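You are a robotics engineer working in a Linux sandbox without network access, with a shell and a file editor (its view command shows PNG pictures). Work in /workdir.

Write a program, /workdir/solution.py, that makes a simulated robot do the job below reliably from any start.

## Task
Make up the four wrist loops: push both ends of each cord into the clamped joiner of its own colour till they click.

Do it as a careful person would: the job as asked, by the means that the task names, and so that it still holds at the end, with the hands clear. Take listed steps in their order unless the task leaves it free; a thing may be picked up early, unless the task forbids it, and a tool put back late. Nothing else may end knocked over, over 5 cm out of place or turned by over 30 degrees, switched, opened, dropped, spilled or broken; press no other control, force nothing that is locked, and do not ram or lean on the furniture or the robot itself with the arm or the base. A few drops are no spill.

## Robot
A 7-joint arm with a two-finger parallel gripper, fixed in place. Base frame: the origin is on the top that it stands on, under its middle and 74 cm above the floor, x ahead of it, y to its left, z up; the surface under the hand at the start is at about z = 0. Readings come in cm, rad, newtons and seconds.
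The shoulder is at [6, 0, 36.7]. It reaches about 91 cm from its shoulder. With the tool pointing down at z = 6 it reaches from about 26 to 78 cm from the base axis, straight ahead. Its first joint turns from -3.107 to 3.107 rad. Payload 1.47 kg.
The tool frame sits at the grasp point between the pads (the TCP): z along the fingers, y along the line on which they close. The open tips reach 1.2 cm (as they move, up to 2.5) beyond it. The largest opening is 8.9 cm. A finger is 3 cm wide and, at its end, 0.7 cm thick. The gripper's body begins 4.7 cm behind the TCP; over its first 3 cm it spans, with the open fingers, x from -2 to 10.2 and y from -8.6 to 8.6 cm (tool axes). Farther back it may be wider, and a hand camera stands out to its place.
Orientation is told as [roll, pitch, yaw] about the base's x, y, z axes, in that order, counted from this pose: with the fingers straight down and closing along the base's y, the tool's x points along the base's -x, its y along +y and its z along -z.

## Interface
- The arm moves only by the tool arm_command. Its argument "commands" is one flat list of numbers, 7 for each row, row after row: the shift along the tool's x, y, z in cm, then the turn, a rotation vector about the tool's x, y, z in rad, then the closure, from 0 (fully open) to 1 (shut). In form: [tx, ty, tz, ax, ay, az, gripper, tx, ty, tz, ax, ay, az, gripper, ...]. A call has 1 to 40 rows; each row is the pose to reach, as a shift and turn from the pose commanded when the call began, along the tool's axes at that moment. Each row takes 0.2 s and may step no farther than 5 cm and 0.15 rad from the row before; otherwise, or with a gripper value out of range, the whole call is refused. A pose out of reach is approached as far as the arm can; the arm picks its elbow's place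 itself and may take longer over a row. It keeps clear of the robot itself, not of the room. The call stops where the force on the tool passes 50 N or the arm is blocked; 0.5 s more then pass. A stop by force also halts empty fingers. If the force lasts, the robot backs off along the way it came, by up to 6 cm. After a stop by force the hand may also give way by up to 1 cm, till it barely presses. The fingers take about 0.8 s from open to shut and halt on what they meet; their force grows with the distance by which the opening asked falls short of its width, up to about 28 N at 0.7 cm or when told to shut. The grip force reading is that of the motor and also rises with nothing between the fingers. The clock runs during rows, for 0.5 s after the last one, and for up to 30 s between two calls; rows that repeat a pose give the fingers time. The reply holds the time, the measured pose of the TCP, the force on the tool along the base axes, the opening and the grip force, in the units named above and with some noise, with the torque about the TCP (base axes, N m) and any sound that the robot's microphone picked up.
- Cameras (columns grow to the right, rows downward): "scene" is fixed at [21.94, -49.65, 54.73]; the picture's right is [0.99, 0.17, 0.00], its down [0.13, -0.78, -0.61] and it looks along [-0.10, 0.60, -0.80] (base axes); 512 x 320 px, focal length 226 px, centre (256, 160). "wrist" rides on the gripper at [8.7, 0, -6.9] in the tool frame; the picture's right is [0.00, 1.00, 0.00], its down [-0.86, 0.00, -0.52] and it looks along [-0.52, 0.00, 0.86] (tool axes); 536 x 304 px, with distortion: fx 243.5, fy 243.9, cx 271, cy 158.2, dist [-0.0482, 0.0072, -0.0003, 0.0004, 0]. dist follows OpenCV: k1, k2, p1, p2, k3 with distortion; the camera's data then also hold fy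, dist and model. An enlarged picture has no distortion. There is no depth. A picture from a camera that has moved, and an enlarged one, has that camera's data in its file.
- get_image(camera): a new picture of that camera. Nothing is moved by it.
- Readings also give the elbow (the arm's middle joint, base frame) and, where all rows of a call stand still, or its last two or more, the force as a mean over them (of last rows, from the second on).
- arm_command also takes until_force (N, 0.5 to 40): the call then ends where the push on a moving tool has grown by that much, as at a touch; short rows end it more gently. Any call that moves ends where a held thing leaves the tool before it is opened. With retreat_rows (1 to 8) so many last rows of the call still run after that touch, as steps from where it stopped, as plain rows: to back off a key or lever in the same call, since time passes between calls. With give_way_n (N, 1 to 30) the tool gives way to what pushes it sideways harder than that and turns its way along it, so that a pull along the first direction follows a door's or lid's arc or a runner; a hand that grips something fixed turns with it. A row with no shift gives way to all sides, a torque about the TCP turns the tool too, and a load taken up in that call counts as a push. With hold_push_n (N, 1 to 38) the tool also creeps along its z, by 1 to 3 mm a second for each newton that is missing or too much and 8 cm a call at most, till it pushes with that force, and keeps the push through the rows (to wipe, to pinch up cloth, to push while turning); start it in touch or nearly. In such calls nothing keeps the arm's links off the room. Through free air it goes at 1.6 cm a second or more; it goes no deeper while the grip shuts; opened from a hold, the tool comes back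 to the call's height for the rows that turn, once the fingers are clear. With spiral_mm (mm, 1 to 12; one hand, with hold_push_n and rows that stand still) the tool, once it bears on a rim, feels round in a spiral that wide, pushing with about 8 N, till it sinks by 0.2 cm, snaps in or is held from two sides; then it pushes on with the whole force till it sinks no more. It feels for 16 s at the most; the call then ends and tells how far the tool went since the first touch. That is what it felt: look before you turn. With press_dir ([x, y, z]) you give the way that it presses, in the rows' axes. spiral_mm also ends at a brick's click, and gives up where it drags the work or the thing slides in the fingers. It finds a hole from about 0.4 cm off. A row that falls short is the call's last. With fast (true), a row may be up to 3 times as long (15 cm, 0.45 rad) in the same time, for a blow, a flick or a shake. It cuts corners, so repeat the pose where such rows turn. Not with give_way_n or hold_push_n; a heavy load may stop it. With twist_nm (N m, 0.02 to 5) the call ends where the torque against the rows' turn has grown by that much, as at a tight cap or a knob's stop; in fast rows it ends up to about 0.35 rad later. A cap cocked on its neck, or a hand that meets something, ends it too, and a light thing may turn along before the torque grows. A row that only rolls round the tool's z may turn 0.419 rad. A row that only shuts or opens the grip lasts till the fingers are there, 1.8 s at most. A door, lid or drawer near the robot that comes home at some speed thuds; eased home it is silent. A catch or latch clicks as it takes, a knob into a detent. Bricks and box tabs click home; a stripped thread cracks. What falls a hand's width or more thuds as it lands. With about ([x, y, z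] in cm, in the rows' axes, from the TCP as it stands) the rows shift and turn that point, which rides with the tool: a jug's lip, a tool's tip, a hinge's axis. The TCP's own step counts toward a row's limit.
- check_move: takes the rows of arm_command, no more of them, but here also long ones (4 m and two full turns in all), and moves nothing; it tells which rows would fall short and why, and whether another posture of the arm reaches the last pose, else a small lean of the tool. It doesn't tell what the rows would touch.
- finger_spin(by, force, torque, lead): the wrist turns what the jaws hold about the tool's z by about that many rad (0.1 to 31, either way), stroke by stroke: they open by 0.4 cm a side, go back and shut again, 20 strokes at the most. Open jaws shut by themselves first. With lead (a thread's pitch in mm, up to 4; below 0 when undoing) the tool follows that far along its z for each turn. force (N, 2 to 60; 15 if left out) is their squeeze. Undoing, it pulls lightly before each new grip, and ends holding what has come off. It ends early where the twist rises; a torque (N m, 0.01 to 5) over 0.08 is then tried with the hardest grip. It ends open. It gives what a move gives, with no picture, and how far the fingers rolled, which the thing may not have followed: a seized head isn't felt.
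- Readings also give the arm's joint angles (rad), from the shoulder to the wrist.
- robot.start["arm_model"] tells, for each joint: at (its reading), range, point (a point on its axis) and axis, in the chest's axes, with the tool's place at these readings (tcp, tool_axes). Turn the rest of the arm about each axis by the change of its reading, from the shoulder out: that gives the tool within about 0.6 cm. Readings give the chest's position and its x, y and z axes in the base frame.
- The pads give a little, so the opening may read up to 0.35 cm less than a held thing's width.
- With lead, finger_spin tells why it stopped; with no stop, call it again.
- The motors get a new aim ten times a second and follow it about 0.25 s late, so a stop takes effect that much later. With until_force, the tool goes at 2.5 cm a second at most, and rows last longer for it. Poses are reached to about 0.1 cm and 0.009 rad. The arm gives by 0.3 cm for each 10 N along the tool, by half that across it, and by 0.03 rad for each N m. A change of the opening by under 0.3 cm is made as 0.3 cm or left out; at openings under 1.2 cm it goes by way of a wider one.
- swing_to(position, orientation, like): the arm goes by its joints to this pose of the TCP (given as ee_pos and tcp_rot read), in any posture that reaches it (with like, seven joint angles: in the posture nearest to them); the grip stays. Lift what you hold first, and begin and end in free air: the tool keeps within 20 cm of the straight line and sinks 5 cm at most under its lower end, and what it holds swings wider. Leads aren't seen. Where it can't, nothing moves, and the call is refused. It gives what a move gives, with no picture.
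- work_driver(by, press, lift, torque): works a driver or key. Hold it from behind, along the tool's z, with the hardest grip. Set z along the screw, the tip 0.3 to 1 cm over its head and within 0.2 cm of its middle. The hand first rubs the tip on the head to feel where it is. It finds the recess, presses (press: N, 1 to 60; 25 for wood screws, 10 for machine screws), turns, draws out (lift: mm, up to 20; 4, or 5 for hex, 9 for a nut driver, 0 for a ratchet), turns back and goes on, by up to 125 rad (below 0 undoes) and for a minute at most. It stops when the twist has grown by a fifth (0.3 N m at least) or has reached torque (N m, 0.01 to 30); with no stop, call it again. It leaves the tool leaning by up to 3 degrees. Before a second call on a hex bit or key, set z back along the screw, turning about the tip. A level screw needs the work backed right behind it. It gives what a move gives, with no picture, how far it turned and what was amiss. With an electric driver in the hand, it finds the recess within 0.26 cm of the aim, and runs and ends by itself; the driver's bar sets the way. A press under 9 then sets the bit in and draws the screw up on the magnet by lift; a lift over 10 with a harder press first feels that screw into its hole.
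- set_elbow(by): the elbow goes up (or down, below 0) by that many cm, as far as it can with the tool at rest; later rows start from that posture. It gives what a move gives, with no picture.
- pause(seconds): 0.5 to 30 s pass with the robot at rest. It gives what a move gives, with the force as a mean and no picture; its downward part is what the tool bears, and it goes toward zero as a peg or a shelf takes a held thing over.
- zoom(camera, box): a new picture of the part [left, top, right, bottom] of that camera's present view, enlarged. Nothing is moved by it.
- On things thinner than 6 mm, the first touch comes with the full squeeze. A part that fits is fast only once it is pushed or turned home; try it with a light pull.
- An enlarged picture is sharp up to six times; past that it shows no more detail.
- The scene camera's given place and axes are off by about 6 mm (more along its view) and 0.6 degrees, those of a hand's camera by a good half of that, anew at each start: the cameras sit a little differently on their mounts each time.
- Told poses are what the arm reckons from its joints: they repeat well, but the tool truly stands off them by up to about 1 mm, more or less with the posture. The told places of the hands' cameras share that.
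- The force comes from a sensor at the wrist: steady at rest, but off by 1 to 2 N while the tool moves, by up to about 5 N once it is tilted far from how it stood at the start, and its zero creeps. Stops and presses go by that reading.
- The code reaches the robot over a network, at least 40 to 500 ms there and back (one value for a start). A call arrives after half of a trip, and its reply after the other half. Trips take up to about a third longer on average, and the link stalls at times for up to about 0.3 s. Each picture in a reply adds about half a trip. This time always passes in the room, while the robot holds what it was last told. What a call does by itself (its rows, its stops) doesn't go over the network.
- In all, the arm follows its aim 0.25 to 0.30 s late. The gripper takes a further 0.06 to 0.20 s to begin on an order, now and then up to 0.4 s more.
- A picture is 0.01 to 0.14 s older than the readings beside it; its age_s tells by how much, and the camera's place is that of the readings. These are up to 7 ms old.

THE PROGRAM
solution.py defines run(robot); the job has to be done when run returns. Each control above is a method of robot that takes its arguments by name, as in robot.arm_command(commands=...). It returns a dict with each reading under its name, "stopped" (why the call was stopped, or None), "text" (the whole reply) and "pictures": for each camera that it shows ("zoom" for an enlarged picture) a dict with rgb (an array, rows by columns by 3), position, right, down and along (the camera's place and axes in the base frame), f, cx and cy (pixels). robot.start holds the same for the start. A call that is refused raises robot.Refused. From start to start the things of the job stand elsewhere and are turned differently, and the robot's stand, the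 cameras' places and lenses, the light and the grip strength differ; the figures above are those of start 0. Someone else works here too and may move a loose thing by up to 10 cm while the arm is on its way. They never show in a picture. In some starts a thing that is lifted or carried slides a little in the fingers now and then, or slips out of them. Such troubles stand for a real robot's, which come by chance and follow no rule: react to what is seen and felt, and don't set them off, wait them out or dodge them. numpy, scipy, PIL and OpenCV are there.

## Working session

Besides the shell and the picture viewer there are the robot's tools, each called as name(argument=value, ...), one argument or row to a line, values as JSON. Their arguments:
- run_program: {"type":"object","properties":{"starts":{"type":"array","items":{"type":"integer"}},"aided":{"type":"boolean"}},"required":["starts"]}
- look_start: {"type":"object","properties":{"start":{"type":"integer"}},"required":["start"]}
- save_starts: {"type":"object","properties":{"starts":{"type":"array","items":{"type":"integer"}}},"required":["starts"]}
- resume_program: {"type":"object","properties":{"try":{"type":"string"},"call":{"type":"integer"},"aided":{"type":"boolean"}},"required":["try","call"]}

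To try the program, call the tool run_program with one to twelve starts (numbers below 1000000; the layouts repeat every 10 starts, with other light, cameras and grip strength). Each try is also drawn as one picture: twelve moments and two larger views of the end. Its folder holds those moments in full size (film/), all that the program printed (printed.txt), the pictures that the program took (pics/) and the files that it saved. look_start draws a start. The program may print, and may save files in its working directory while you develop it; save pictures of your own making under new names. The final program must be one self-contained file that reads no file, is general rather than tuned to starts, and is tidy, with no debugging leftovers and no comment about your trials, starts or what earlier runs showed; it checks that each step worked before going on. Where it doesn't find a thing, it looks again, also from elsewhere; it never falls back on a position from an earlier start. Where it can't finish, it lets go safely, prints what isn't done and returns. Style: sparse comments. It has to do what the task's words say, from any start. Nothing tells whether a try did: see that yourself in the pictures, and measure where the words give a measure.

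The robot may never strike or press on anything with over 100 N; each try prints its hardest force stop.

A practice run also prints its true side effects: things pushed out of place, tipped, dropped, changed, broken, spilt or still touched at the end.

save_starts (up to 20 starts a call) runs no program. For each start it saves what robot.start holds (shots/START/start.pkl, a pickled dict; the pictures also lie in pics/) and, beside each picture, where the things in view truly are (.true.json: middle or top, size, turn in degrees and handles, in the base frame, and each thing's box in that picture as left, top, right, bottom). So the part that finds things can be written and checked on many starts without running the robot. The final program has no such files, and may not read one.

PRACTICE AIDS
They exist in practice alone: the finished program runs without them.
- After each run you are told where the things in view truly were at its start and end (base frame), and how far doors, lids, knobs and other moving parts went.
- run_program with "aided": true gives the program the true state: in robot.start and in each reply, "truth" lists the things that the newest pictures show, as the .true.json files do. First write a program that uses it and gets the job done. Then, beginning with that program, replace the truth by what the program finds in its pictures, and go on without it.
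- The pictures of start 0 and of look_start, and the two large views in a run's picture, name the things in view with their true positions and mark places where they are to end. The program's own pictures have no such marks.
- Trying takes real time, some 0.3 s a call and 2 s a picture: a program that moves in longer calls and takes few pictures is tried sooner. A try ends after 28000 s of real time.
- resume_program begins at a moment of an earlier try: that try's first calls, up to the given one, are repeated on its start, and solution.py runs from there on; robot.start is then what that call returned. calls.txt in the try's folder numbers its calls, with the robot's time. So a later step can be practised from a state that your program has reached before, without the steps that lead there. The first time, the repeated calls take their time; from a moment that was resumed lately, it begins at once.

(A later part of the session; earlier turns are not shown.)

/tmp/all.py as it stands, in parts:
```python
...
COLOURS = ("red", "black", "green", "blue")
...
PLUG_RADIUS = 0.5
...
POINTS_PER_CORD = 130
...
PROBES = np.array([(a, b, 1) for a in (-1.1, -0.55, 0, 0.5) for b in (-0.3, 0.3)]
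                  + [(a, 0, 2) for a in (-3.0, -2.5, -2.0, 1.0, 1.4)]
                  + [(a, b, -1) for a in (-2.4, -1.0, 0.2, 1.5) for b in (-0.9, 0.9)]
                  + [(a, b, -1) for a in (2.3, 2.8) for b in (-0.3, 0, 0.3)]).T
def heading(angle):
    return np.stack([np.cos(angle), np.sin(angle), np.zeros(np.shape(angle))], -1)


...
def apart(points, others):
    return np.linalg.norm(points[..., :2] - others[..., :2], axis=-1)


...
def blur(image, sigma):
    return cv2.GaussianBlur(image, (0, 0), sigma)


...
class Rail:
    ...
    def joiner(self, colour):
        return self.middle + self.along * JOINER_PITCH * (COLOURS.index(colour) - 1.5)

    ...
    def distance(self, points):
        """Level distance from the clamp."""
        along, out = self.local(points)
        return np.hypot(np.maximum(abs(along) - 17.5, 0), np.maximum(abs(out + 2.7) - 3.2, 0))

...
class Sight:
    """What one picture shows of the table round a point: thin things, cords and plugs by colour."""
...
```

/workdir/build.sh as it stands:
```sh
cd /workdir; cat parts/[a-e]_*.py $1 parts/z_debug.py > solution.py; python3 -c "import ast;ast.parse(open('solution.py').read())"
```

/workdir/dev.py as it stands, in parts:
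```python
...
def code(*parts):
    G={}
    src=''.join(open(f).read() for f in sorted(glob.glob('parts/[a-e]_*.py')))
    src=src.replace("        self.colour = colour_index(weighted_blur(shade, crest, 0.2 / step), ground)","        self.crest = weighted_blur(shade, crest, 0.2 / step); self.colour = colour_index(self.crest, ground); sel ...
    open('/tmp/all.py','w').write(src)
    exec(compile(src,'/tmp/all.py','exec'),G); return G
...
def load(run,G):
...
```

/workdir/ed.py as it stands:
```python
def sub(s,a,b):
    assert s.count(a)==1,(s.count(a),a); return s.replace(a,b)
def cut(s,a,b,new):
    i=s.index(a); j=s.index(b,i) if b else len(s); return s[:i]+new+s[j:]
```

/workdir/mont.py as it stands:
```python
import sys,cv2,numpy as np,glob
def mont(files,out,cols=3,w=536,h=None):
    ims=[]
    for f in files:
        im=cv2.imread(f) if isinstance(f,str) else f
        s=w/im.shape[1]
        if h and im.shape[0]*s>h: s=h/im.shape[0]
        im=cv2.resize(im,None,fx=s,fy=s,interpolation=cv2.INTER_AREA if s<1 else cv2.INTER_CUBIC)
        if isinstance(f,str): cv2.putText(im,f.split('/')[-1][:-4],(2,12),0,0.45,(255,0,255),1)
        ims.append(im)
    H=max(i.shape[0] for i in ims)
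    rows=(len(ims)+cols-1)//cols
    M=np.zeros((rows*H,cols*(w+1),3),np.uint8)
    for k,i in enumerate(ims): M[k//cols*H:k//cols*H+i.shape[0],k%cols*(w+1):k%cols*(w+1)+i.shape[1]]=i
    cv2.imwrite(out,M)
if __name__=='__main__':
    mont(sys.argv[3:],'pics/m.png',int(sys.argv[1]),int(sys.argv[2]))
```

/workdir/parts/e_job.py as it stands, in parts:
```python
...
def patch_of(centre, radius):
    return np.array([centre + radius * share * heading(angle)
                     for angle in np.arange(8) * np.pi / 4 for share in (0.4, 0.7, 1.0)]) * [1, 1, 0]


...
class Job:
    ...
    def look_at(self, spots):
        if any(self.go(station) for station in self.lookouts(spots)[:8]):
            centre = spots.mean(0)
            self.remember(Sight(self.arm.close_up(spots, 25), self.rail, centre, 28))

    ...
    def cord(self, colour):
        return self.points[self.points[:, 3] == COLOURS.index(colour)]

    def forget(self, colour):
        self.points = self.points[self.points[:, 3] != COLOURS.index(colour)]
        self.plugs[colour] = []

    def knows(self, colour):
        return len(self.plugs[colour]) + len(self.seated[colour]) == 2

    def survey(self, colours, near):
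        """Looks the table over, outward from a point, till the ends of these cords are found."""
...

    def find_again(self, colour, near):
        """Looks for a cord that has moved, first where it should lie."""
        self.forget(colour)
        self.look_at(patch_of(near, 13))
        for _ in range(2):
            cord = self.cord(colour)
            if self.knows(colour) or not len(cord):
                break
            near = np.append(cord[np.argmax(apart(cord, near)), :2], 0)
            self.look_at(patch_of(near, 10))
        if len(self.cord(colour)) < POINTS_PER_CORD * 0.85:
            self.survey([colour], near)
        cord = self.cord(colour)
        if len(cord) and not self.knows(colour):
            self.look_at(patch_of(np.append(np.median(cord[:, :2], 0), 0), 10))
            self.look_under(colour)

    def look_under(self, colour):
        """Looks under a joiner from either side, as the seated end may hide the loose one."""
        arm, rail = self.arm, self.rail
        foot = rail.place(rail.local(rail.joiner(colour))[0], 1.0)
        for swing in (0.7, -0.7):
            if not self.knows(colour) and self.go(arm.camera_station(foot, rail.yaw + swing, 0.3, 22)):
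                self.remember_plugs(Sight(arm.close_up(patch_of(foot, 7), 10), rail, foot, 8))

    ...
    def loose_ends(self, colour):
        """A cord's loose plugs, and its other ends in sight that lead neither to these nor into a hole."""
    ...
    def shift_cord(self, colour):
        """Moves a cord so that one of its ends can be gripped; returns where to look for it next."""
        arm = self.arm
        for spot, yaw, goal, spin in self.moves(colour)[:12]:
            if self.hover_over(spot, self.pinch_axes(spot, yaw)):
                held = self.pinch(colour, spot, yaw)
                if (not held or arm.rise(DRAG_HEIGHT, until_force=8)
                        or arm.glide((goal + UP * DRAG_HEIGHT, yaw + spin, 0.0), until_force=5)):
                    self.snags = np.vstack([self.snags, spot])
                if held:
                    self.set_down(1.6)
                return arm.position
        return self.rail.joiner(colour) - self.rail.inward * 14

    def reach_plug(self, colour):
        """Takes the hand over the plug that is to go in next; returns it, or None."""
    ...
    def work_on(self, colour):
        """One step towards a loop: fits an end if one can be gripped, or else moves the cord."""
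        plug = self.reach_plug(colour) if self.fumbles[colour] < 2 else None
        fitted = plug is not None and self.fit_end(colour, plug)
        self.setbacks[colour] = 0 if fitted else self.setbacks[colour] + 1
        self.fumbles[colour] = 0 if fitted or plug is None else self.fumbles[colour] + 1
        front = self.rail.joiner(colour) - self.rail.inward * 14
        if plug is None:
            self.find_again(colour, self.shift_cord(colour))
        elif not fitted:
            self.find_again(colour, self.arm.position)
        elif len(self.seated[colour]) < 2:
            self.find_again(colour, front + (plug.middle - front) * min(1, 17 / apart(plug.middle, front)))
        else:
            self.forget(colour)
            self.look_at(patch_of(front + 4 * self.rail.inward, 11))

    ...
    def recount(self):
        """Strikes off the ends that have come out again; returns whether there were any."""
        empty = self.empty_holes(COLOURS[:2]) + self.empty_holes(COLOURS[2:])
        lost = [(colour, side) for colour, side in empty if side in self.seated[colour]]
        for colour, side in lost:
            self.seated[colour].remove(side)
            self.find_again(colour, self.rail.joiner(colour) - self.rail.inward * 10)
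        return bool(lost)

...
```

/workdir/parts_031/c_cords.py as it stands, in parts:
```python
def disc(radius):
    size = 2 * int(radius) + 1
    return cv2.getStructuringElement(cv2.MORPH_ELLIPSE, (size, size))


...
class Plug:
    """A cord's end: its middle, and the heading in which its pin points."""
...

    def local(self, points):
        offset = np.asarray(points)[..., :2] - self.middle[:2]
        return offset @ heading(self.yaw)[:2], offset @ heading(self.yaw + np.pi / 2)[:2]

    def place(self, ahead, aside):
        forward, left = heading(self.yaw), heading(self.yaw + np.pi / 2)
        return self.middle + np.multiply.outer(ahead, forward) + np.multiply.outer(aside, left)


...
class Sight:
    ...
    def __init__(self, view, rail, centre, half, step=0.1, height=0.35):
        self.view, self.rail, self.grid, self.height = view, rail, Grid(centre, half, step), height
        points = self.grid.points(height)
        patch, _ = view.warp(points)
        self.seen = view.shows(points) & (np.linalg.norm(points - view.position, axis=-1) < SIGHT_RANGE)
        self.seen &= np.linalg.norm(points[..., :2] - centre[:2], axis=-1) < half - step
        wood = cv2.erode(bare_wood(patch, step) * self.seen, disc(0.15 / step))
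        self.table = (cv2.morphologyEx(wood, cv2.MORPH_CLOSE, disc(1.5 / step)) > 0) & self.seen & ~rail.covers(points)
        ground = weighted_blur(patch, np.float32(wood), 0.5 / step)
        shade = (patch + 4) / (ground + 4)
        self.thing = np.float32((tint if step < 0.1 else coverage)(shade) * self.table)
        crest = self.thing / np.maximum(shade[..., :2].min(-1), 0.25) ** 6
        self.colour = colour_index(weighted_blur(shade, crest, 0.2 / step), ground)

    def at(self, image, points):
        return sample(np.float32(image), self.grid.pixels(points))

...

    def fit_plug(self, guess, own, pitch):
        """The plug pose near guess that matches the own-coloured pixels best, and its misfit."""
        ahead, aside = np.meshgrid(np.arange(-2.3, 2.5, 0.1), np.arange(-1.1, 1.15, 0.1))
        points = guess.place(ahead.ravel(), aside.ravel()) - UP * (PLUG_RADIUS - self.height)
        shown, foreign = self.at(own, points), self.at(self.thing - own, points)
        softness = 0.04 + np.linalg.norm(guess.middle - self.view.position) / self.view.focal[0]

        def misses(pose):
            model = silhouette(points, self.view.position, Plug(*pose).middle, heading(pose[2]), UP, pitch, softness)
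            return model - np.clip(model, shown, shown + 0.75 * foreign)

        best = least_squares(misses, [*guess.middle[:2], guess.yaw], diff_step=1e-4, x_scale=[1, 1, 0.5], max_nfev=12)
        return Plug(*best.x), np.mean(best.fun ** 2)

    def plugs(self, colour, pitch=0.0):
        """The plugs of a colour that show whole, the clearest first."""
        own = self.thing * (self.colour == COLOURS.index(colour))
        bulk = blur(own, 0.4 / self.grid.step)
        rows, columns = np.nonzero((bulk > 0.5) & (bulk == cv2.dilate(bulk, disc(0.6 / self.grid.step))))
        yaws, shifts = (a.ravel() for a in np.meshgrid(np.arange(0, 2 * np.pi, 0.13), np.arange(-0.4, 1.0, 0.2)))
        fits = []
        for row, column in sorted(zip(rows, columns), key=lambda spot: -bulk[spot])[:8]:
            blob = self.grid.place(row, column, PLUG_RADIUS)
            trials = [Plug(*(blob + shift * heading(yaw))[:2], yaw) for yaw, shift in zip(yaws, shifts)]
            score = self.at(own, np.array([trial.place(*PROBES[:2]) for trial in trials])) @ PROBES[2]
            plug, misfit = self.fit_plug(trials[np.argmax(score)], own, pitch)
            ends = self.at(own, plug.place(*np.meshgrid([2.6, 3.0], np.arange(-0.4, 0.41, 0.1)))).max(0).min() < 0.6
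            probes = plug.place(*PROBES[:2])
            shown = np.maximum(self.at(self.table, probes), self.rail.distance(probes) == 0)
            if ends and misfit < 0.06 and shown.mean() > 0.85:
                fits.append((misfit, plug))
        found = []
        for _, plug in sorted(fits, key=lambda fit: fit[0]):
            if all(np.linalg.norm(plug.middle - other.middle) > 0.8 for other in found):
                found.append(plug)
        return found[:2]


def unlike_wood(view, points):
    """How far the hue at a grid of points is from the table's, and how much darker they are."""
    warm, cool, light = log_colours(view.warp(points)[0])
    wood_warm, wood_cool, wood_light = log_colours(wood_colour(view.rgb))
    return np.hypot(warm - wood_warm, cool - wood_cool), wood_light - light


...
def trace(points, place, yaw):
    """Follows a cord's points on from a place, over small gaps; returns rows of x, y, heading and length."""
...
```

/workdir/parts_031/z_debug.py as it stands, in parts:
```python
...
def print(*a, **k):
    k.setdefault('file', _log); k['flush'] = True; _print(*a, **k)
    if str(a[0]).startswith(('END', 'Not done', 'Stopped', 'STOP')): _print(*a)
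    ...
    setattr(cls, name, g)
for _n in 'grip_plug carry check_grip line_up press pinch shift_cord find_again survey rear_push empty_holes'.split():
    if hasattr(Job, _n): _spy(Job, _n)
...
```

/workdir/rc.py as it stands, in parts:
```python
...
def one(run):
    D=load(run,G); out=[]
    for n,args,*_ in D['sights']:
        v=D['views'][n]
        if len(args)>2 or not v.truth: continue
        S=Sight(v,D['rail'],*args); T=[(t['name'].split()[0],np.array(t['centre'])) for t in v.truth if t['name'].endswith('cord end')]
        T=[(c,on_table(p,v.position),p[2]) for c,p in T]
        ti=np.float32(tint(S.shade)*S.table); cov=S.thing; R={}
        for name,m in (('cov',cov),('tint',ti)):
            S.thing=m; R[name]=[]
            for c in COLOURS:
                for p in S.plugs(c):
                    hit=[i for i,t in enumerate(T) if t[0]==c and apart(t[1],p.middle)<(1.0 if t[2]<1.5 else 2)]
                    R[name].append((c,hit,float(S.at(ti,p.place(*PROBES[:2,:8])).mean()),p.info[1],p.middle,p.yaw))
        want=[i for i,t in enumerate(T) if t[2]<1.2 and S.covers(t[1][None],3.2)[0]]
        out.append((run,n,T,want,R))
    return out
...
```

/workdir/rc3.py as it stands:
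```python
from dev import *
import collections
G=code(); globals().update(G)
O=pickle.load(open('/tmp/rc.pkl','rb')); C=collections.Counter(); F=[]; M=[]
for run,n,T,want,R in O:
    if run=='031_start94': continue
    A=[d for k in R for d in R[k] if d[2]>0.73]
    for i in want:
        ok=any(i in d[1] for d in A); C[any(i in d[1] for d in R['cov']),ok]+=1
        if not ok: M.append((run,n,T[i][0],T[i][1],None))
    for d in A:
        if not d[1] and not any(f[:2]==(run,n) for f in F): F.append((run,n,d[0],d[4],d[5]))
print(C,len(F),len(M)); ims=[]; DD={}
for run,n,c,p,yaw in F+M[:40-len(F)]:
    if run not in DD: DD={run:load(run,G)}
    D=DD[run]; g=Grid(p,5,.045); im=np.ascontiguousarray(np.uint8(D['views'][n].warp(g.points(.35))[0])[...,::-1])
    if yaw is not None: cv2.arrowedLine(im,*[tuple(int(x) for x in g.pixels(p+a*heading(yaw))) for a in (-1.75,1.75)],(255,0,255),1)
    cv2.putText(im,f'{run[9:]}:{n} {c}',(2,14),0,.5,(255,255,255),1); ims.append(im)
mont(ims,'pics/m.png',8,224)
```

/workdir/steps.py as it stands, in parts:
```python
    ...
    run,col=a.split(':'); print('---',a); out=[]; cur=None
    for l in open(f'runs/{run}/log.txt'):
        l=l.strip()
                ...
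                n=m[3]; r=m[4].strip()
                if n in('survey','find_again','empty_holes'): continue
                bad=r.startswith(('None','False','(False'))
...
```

View /workdir/pics/m.png

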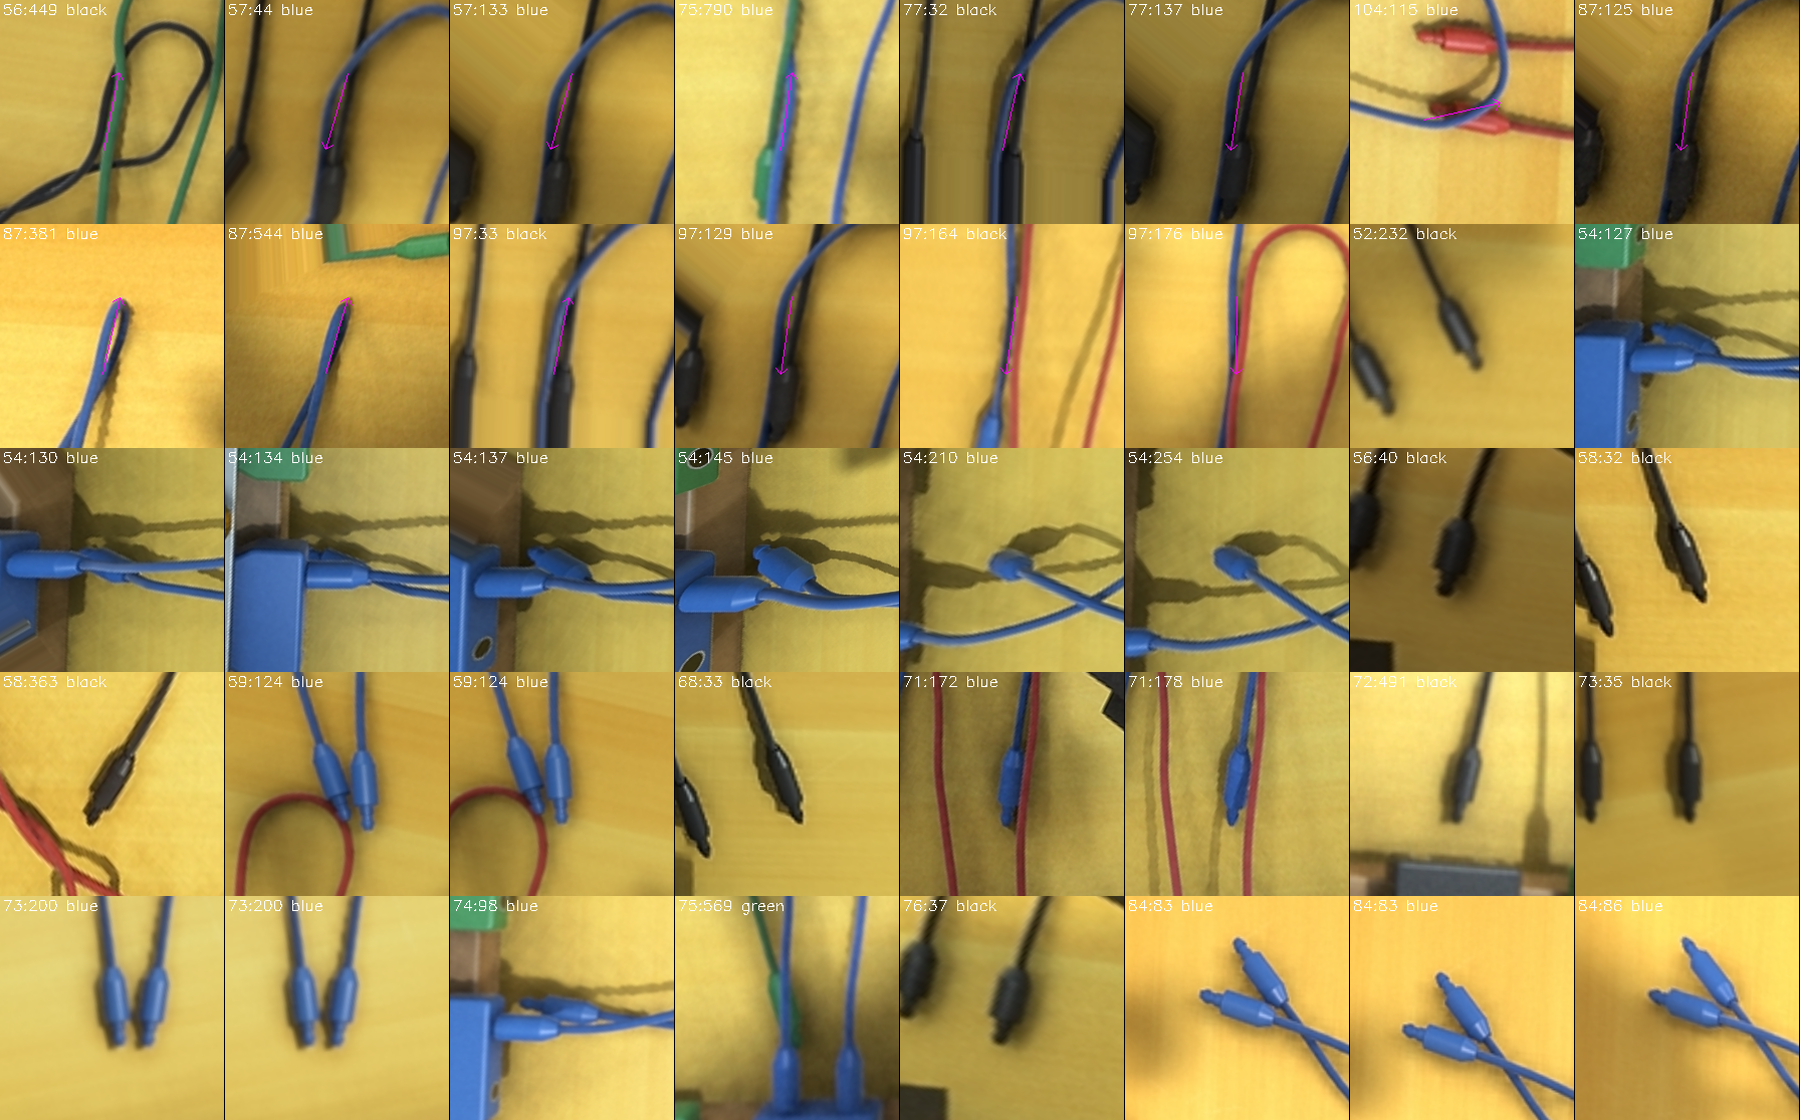

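```bash
cd /workdir && cp -r parts parts_032 && python3 - <<'E'
from ed import *
s=open('parts/c_cords.py').read()
s=sub(s,'''        self.thing = np.float32((tint if step < 0.1 else coverage)(shade) * self.table)
''','''        measures = [tint] if step < 0.1 else [coverage, tint]
        self.masks = [np.float32(measure(shade) * self.table) for measure in measures]
        self.thing, self.tinted = self.masks[0], self.masks[-1]
''')
s=sub(s,'''    def fit_plug(self, guess, own, pitch):''','''    def fit_plug(self, guess, own, others, pitch):''')
s=sub(s,'''self.at(self.thing - own, points)''','''self.at(others, points)''')
s=cut(s,'''    def plugs(self, colour, pitch=0.0):''','''def unlike_wood''','''    def is_end(self, plug, own):
        """Whether a fitted plug is in full view, and neither a shadow nor a place where two cords touch."""
        probes = plug.place(*PROBES[:2])
        shown = np.maximum(self.at(self.table, probes), self.rail.distance(probes) == 0)
        beyond = plug.place(*np.meshgrid(np.arange(2.2, 4.0, 0.4), np.arange(-0.4, 0.41, 0.1)))
        runs_on = max(self.at(own, beyond[:, 1:3]).max(0).min(), self.at(self.tinted, beyond).max(0).min())
        barrel = self.at(self.tinted, plug.place(np.arange(-1.2, 0.7, 0.3), 0.0))
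        return shown.mean() > 0.85 and runs_on < 0.6 and barrel.mean() > 0.8

    def plug_fits(self, mask, colour, pitch):
        own = mask * (self.colour == COLOURS.index(colour))
        bulk = blur(own, 0.4 / self.grid.step)
        rows, columns = np.nonzero((bulk > 0.5) & (bulk == cv2.dilate(bulk, disc(0.6 / self.grid.step))))
        yaws, shifts = (a.ravel() for a in np.meshgrid(np.arange(0, 2 * np.pi, 0.13), np.arange(-0.4, 1.0, 0.2)))
        for row, column in sorted(zip(rows, columns), key=lambda spot: -bulk[spot])[:8]:
            blob = self.grid.place(row, column, PLUG_RADIUS)
            trials = [Plug(*(blob + shift * heading(yaw))[:2], yaw) for yaw, shift in zip(yaws, shifts)]
            score = self.at(own, np.array([trial.place(*PROBES[:2]) for trial in trials])) @ PROBES[2]
            plug, misfit = self.fit_plug(trials[np.argmax(score)], own, mask - own, pitch)
            if misfit < 0.06 and self.is_end(plug, own):
                yield misfit, plug

    def plugs(self, colour, pitch=0.0):
        """The plugs of a colour that show whole, the clearest first."""
        fits = [fit for mask in self.masks for fit in self.plug_fits(mask, colour, pitch)]
        found = []
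        for _, plug in sorted(fits, key=lambda fit: fit[0]):
            if all(np.linalg.norm(plug.middle - other.middle) > 0.8 for other in found):
                found.append(plug)
        return found[:2]


''')
open('parts/c_cords.py','w').write(s)
s=open('dev.py').read()
s=sub(s,'''.replace("            ends = self.at(own","            plug.info = (score.max(), misfit); ends = self.at(own")''','''.replace("yield misfit, plug","plug.info = (score.max(), misfit); yield misfit, plug")''')
open('dev.py','w').write(s)
s=open('rc.py').read()
s=sub(s,"(('cov',cov),('tint',ti))","(('cov',cov),)")
open('rc.py','w').write(s)
E
sed -i 's/ if d\[2\]>0.73//' rc3.py; python3 rc.py 029 031 032; python3 rc3.py
```

```text
Counter({(True, True): 786, (False, False): 44}) 13 44
```

View /workdir/pics/m.png

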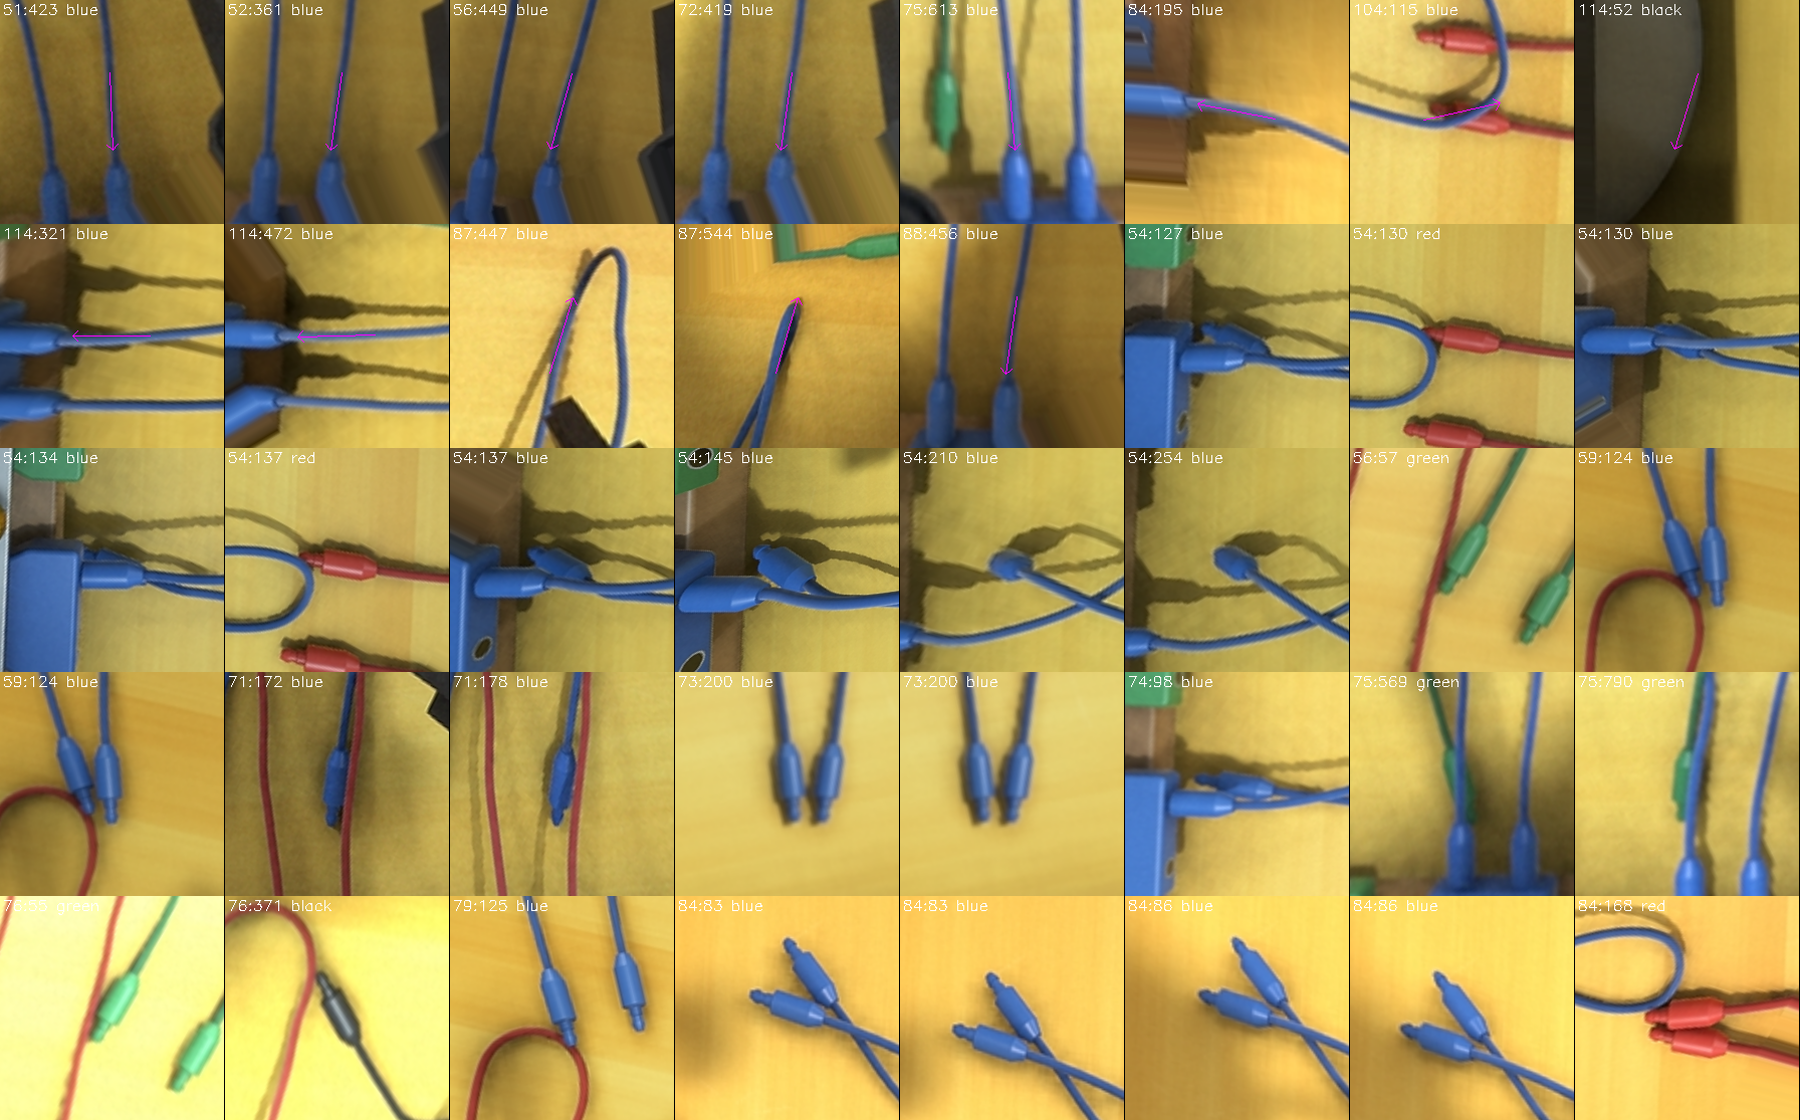

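```bash
cd /workdir && python3 - <<'E'
from ed import *
s=open('parts/c_cords.py').read()
s=cut(s,'''    def is_end(self, plug, own):''','''    def plug_fits''','''    def is_end(self, plug, own):
        """Whether a fitted plug is in full view, and not a shadow, a raised cord or two cords that touch."""
        probes = plug.place(*PROBES[:2])
        shown = np.maximum(self.at(self.table, probes), self.rail.distance(probes) == 0)
        barrel = plug.place(*np.meshgrid(np.arange(-1.1, 0.6, 0.4), [-0.3, 0.0, 0.3]))
        solid = min(self.at(self.tinted, barrel[1]).mean(), self.at(own, barrel).mean())
        beyond = plug.place(*np.meshgrid(np.arange(2.2, 5.1, 0.4), np.arange(-0.4, 0.41, 0.1)))
        runs_on = max(self.at(own, beyond[:, 1:3]).max(0).min(), self.at(self.tinted, beyond[1:-1]).max(0).min())
        return shown.mean() > 0.85 and solid > 0.8 and runs_on < 0.6

''')
open('parts/c_cords.py','w').write(s)
E
python3 rc.py 029 031 032; python3 rc3.py
```

```text
Counter({(True, True): 790, (False, False): 40}) 0 40
```

View /workdir/pics/m.png

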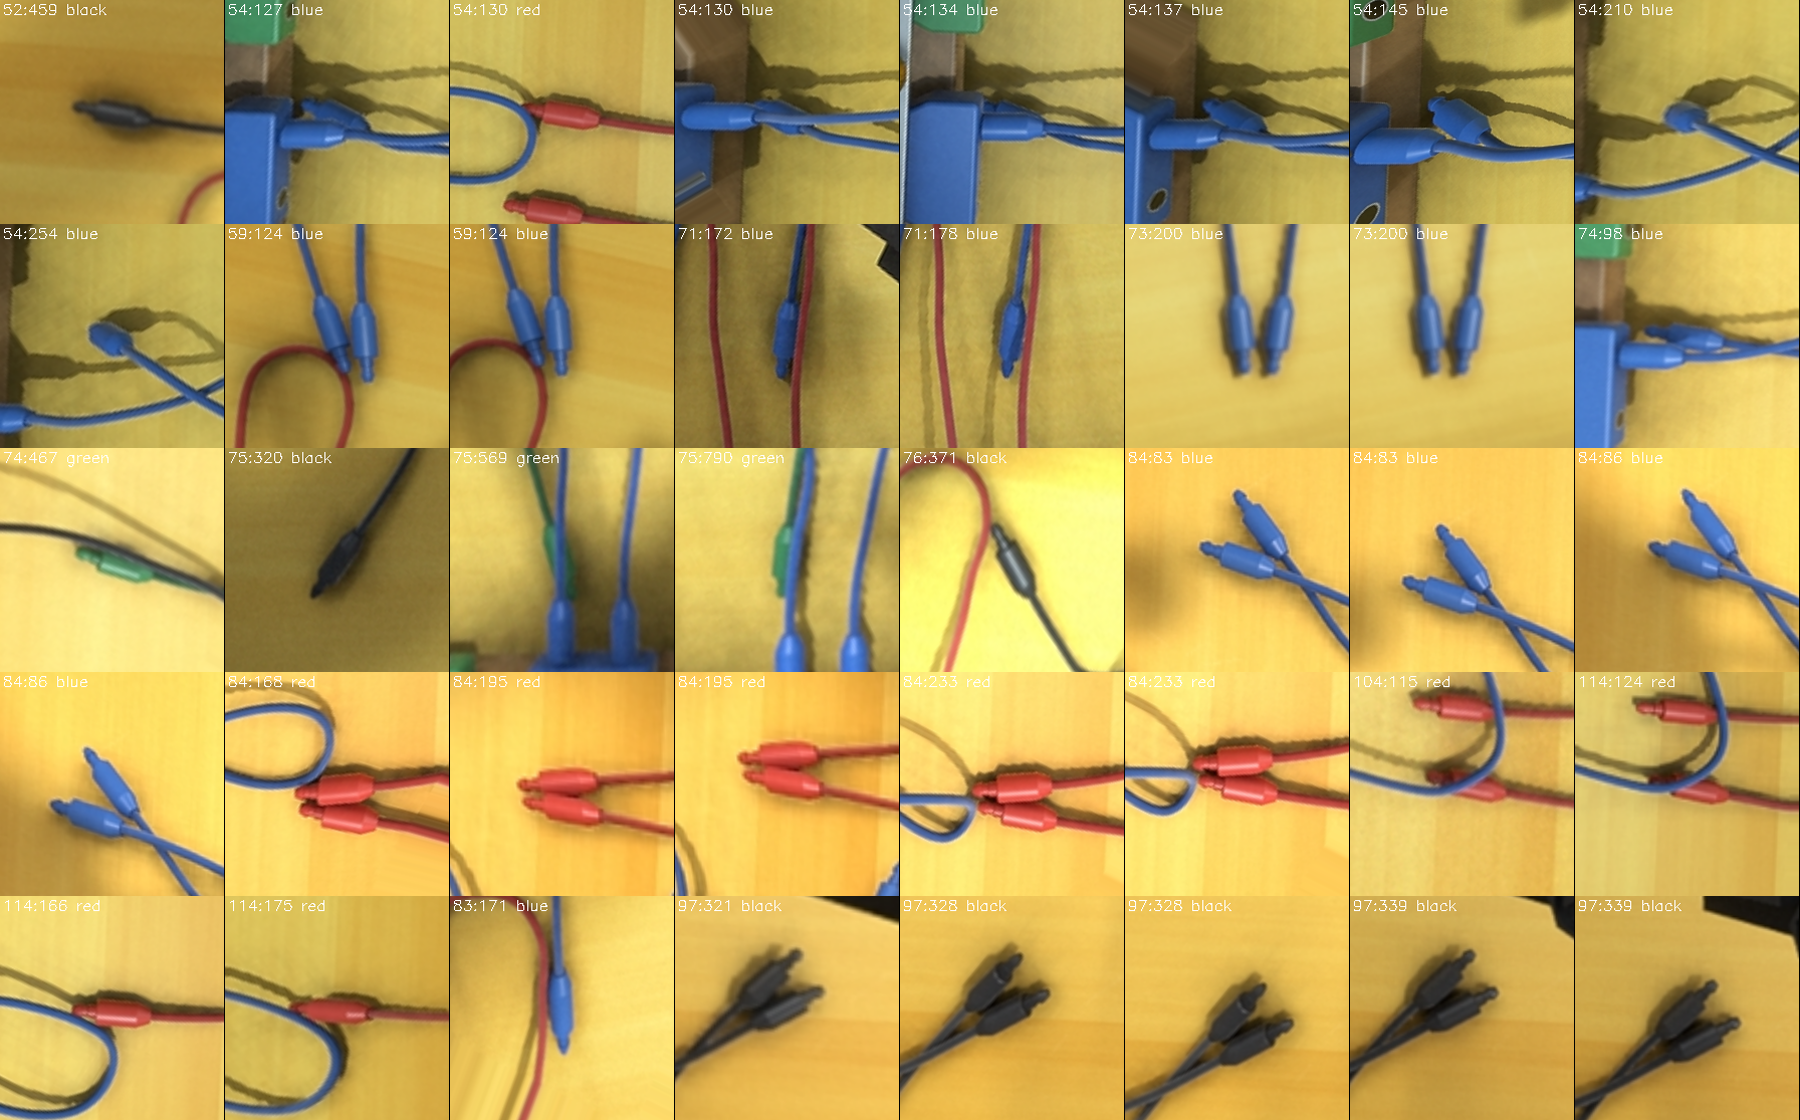

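```bash
cd /workdir && cat gp.py; cat > t_tmp.py <<'E'
from dev import *
G=code(); globals().update(G)
def is_end(self, plug, own):
    probes = plug.place(*PROBES[:2])
    shown = np.maximum(self.at(self.table, probes), self.rail.distance(probes) == 0)
    barrel = plug.place(*np.meshgrid(np.arange(-1.1, 0.6, 0.4), [-0.3, 0.0, 0.3]))
    beyond = plug.place(*np.meshgrid(np.arange(2.2, 5.1, 0.4), np.arange(-0.4, 0.41, 0.1)))
    print('  ',plug.middle[:2],'mis %.3f'%plug.mis,np.array([shown.mean(),self.at(self.tinted, barrel[1]).mean(), self.at(own, barrel).mean(),self.at(own, beyond[:, 1:3]).max(0).min(), self.at(self.tinted, beyond[1:-1]).max(0).min()]))
f=Sight.fit_plug
def fit(s,*a):
    p,m=f(s,*a); p.mis=m; return p,m
Sight.is_end=is_end; Sight.fit_plug=fit
for a in '029_start52:459:black 031_start75:320:black 029_start54:130:red 031_start76:371:black 032_start114:166:red 032_start114:175:red 031_start77:32:black 029_start57:44:blue 032_start97:33:black'.split():
    r,n,c=a.split(':'); D=load(r,G); v=D['views'][int(n)]; print(a); Sight(v,D['rail'],*v.args).plugs(c)
E
python3 t_tmp.py
```

```text
# all grip_plug calls that gave None: why?
from dev import *
import re
G=code(); globals().update(G)
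for run in sorted(glob.glob('runs/02[1-9]_start*'))+sorted(glob.glob('runs/0[3-9]?_start*')):
    run=run[5:]
    if len(sys.argv)>1 and run[:3] not in sys.argv[1:]: continue
    try: L=open((glob.glob(f'runs/{run}/log.txt')+[f'runs/{run}/printed.txt'])[0]).read().split('\n')
    except Exception: continue
    M=[m for m in (re.match(r'\[(\d+)-(\d+)\] grip_plug \((\w+) Plug\((.*?)\)\) -> None',l) for l in L) if m]
    if not M: continue
    try: D=load(run,G)
    except Exception: continue
    for m in M:
        n=int(m[1])+1; v=D['views'][n]; x,y,a=map(float,m[4].split())
        E=[t for t in (v.truth or []) if t['name'].endswith('cord end')]
        t=min(E,key=lambda t:np.hypot(t['centre'][0]-x,t['centre'][1]-y)) if E else None
        print(run,n,int(m[2])-n,m[3],x,y,a,'|',t and (t['name'][:5],np.round(t['centre'],1).tolist(),t.get('tilt')))
029_start52:459:black
   [ 28.4  -22.83] mis 0.014 [1.   1.   0.75 0.   0.  ]
   [ 28.77 -22.76] mis 0.030 [1.   1.   0.75 0.   0.  ]
   [ 28.49 -22.81] mis 0.010 [1.   1.   0.79 0.   0.  ]
   [ 28.69 -22.77] mis 0.018 [1.   1.   0.77 0.   0.  ]
031_start75:320:black
   [ 19.27 -13.72] mis 0.007 [1.   1.   0.62 0.   0.  ]
   [ 19.3  -13.76] mis 0.010 [1.   1.   0.58 0.   0.  ]
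029_start54:130:red
   [ 25.08 -21.36] mis 0.045 [1.   1.   0.92 0.   0.  ]
   [ 25.94 -25.61] mis 0.032 [1.   1.   0.86 0.   1.  ]
   [ 25.08 -21.25] mis 0.007 [1. 1. 1. 0. 0.]
   [ 25.99 -25.53] mis 0.011 [1. 1. 1. 0. 1.]
031_start76:371:black
   [ 30.46 -13.62] mis 0.014 [1.   1.   0.99 0.   1.  ]
   [ 30.44 -13.59] mis 0.044 [1.   1.   0.89 0.   0.99]
032_start114:166:red
   [ 24.97 -15.18] mis 0.022 [0.97 1.   1.   0.   0.  ]
   [ 24.4  -24.29] mis 0.008 [1.   1.   1.   0.   0.84]
032_start114:175:red
   [ 24.31 -24.4 ] mis 0.038 [1.   1.   0.84 0.   1.  ]
   [ 25.14 -15.35] mis 0.019 [1.   1.   0.91 0.   0.  ]
   [ 24.18 -24.3 ] mis 0.012 [1. 1. 1. 0. 1.]
   [ 25.07 -15.26] mis 0.010 [1. 1. 1. 0. 0.]
031_start77:32:black
   [18.71 -9.53] mis 0.024 [0.78 0.93 0.65 0.   0.  ]
   [18.84 -9.95] mis 0.022 [0.85 0.89 0.71 0.   0.86]
   [18.73 -9.63] mis 0.020 [0.78 0.93 0.65 0.   0.  ]
   [18.83 -9.93] mis 0.017 [0.85 0.89 0.7  0.   0.81]
029_start57:44:blue
   [ 18.82 -10.78] mis 0.024 [1.   0.49 0.41 0.   0.  ]
   [ 18.72 -10.73] mis 0.025 [1.   0.66 0.49 0.   0.  ]
032_start97:33:black
   [18.55 -8.79] mis 0.043 [0.78 0.96 0.82 0.   0.  ]
   [18.69 -9.91] mis 0.025 [0.96 0.99 0.8  0.   0.74]
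   [18.51 -8.81] mis 0.038 [0.78 0.97 0.79 0.   0.  ]
   [18.68 -9.9 ] mis 0.022 [0.96 0.99 0.78 0.   0.74]
```

```bash
cd /workdir && python3 - <<'E'
from ed import *
s=open('parts/c_cords.py').read()
s=cut(s,'''    def is_end(self, plug, own):''','''    def plug_fits''','''    def is_end(self, plug, own, misfit):
        """Whether a fitted plug is in full view, and not a shadow, a raised cord or two cords that touch."""
        probes = plug.place(*PROBES[:2])
        shown = np.maximum(self.at(self.table, probes), self.rail.distance(probes) == 0)
        beyond = plug.place(*np.meshgrid(np.arange(2.2, 5.1, 0.4), np.arange(-0.4, 0.41, 0.1)))
        if misfit > 0.06 or shown.mean() < 0.85 or self.at(own, beyond[:, 1:3]).max(0).min() > 0.6:
            return False
        barrel = plug.place(*np.meshgrid(np.arange(-1.1, 0.6, 0.4), [-0.3, 0.0, 0.3]))
        solid = min(self.at(self.tinted, barrel[1]).mean(), self.at(own, barrel).mean()) > 0.8
        return misfit < 0.015 or (solid and self.at(self.tinted, beyond[1:-1]).max(0).min() < 0.6)

''')
s=sub(s,"if misfit < 0.06 and self.is_end(plug, own):","if self.is_end(plug, own, misfit):")
open('parts/c_cords.py','w').write(s)

s=open('parts/e_job.py').read()
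s=cut(s,'''    def find_again(self, colour, near):''','''    def look_under''','''    def follow(self, colour):
        """Looks where a cord runs out of sight, till its ends are found."""
        tried = []
        for _ in range(3):
            if self.knows(colour):
                break
            tips = [end for end in self.loose_ends(colour)
                    if end not in self.plugs[colour] and all(apart(end.middle, place) > 3 for place in tried)]
            if not tips:
                break
            tip = max(tips, key=lambda end: len(trace(self.cord(colour), end.middle, end.yaw + np.pi)))
            tried.append(tip.middle)
            self.look_at(patch_of(tip.place(3.0, 0.0), 10))

    def find_again(self, colour, near):
        """Looks for a cord that has moved, first where it should lie."""
        self.forget(colour)
        self.look_at(patch_of(near, 13))
        if self.seated[colour] and len(self.cord(colour)) < POINTS_PER_CORD * 0.3 and not self.knows(colour):
            self.look_at(patch_of(self.rail.before(colour, 12), 13))
        self.follow(colour)
        if len(self.cord(colour)) < POINTS_PER_CORD * 0.85:
            self.survey([colour], near)
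            self.follow(colour)
        if self.seated[colour]:
            self.look_under(colour)

''')
s=sub(s,'''        foot = rail.place(rail.local(rail.joiner(colour))[0], 1.0)
''','''        foot = rail.before(colour, 1.0)
''')
s=sub(s,'''        return self.rail.joiner(colour) - self.rail.inward * 14

''','''        return self.rail.before(colour, 14)

''')
s=sub(s,'''        plug = self.reach_plug(colour) if self.fumbles[colour] < 2 else None
''','''        if not self.seated[colour] and not self.setbacks[colour]:
            self.follow(colour)
        plug = self.reach_plug(colour) if self.fumbles[colour] < 2 else None
''')
s=sub(s,'''        front = self.rail.joiner(colour) - self.rail.inward * 14
''','''        front = self.rail.before(colour, 14)
''')
s=sub(s,"patch_of(front + 4 * self.rail.inward, 11)","patch_of(self.rail.before(colour, 10), 11)")
s=sub(s,"self.find_again(colour, self.rail.joiner(colour) - self.rail.inward * 10)","self.find_again(colour, self.rail.before(colour, 10))")
open('parts/e_job.py','w').write(s)
for f in ('a_head','b_rail'):
    s=open(f'parts/{f}.py').read()
    if '    def local(self, points):\n        """Distance along' in s:
        s=sub(s,'''    def local(self, points):
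        """Distance along''','''    def before(self, colour, out):
        return (self.joiner(colour) - self.inward * out) * [1, 1, 0]

    def local(self, points):
        """Distance along''')
        open(f'parts/{f}.py','w').write(s); print('ok',f)
E
sed -i "s/find_again survey rear_push/find_again follow survey rear_push/" parts/z_debug.py
cat > cu.py <<'E'
# cu.py batch...  close-up plug fits with the present code against truth
from dev import *
import re
G=code(); globals().update(G); E=[]
for d in [d for b in sys.argv[1:] for d in sorted(glob.glob(f'runs/{b}_*'))]:
    D=load(d[5:],G)
    for m in re.finditer(r'\[(\d+)-(\d+)\] grip_plug \((\w+) Plug\((.*?)\)\) -> (.)',open(d+'/log.txt').read()):
        n=int(m[1])+1; v=D['views'][n]; x,y,a=map(float,m[4].split()); S=Sight(v,D['rail'],*v.args)
        f=[p for p in S.plugs(m[3]) or S.plugs(m[3],-0.4) if np.hypot(*(p.middle[:2]-[x,y]))<2]
        if not f: print(d,n,m[3],'now none; was',m[5],int(m[2])-n)
        else: E.append(f[0].info[1])
print(len(E),np.percentile(E,[50,90,99]).round(3).tolist())
E
python3 cu.py 029 031 032
```

```text
ok a_head
runs/029_start54 102 blue now none; was N 0
335 [0.007, 0.019, 0.032]
```

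```bash
cd /workdir && python3 - <<'E'
from ed import *
s=open('parts/e_job.py').read()
s=sub(s,'''        front = self.rail.before(colour, 14)
''','')
s=sub(s,'''            self.find_again(colour, front + (plug.middle - front) * min(1, 17 / apart(plug.middle, front)))
''','''            self.find_again(colour, self.rail.before(colour, 15) - self.seated[colour][0] * 11 * self.rail.along)
''')
open('parts/e_job.py','w').write(s)
s=open('steps.py').read()
s=sub(s,"for l in open(f'runs/{run}/log.txt'):","for l in re.sub(r'\\[\\[.*?\\]\\]','',open(f'runs/{run}/log.txt').read(),flags=re.S).split('\\n'):")
s=sub(s,"('survey',","('survey','follow',")
open('steps.py','w').write(s)
E
sh build.sh; python3 -m pyflakes solution.py 2>&1 | head
```

```text
python3.13: No module named pyflakes
```

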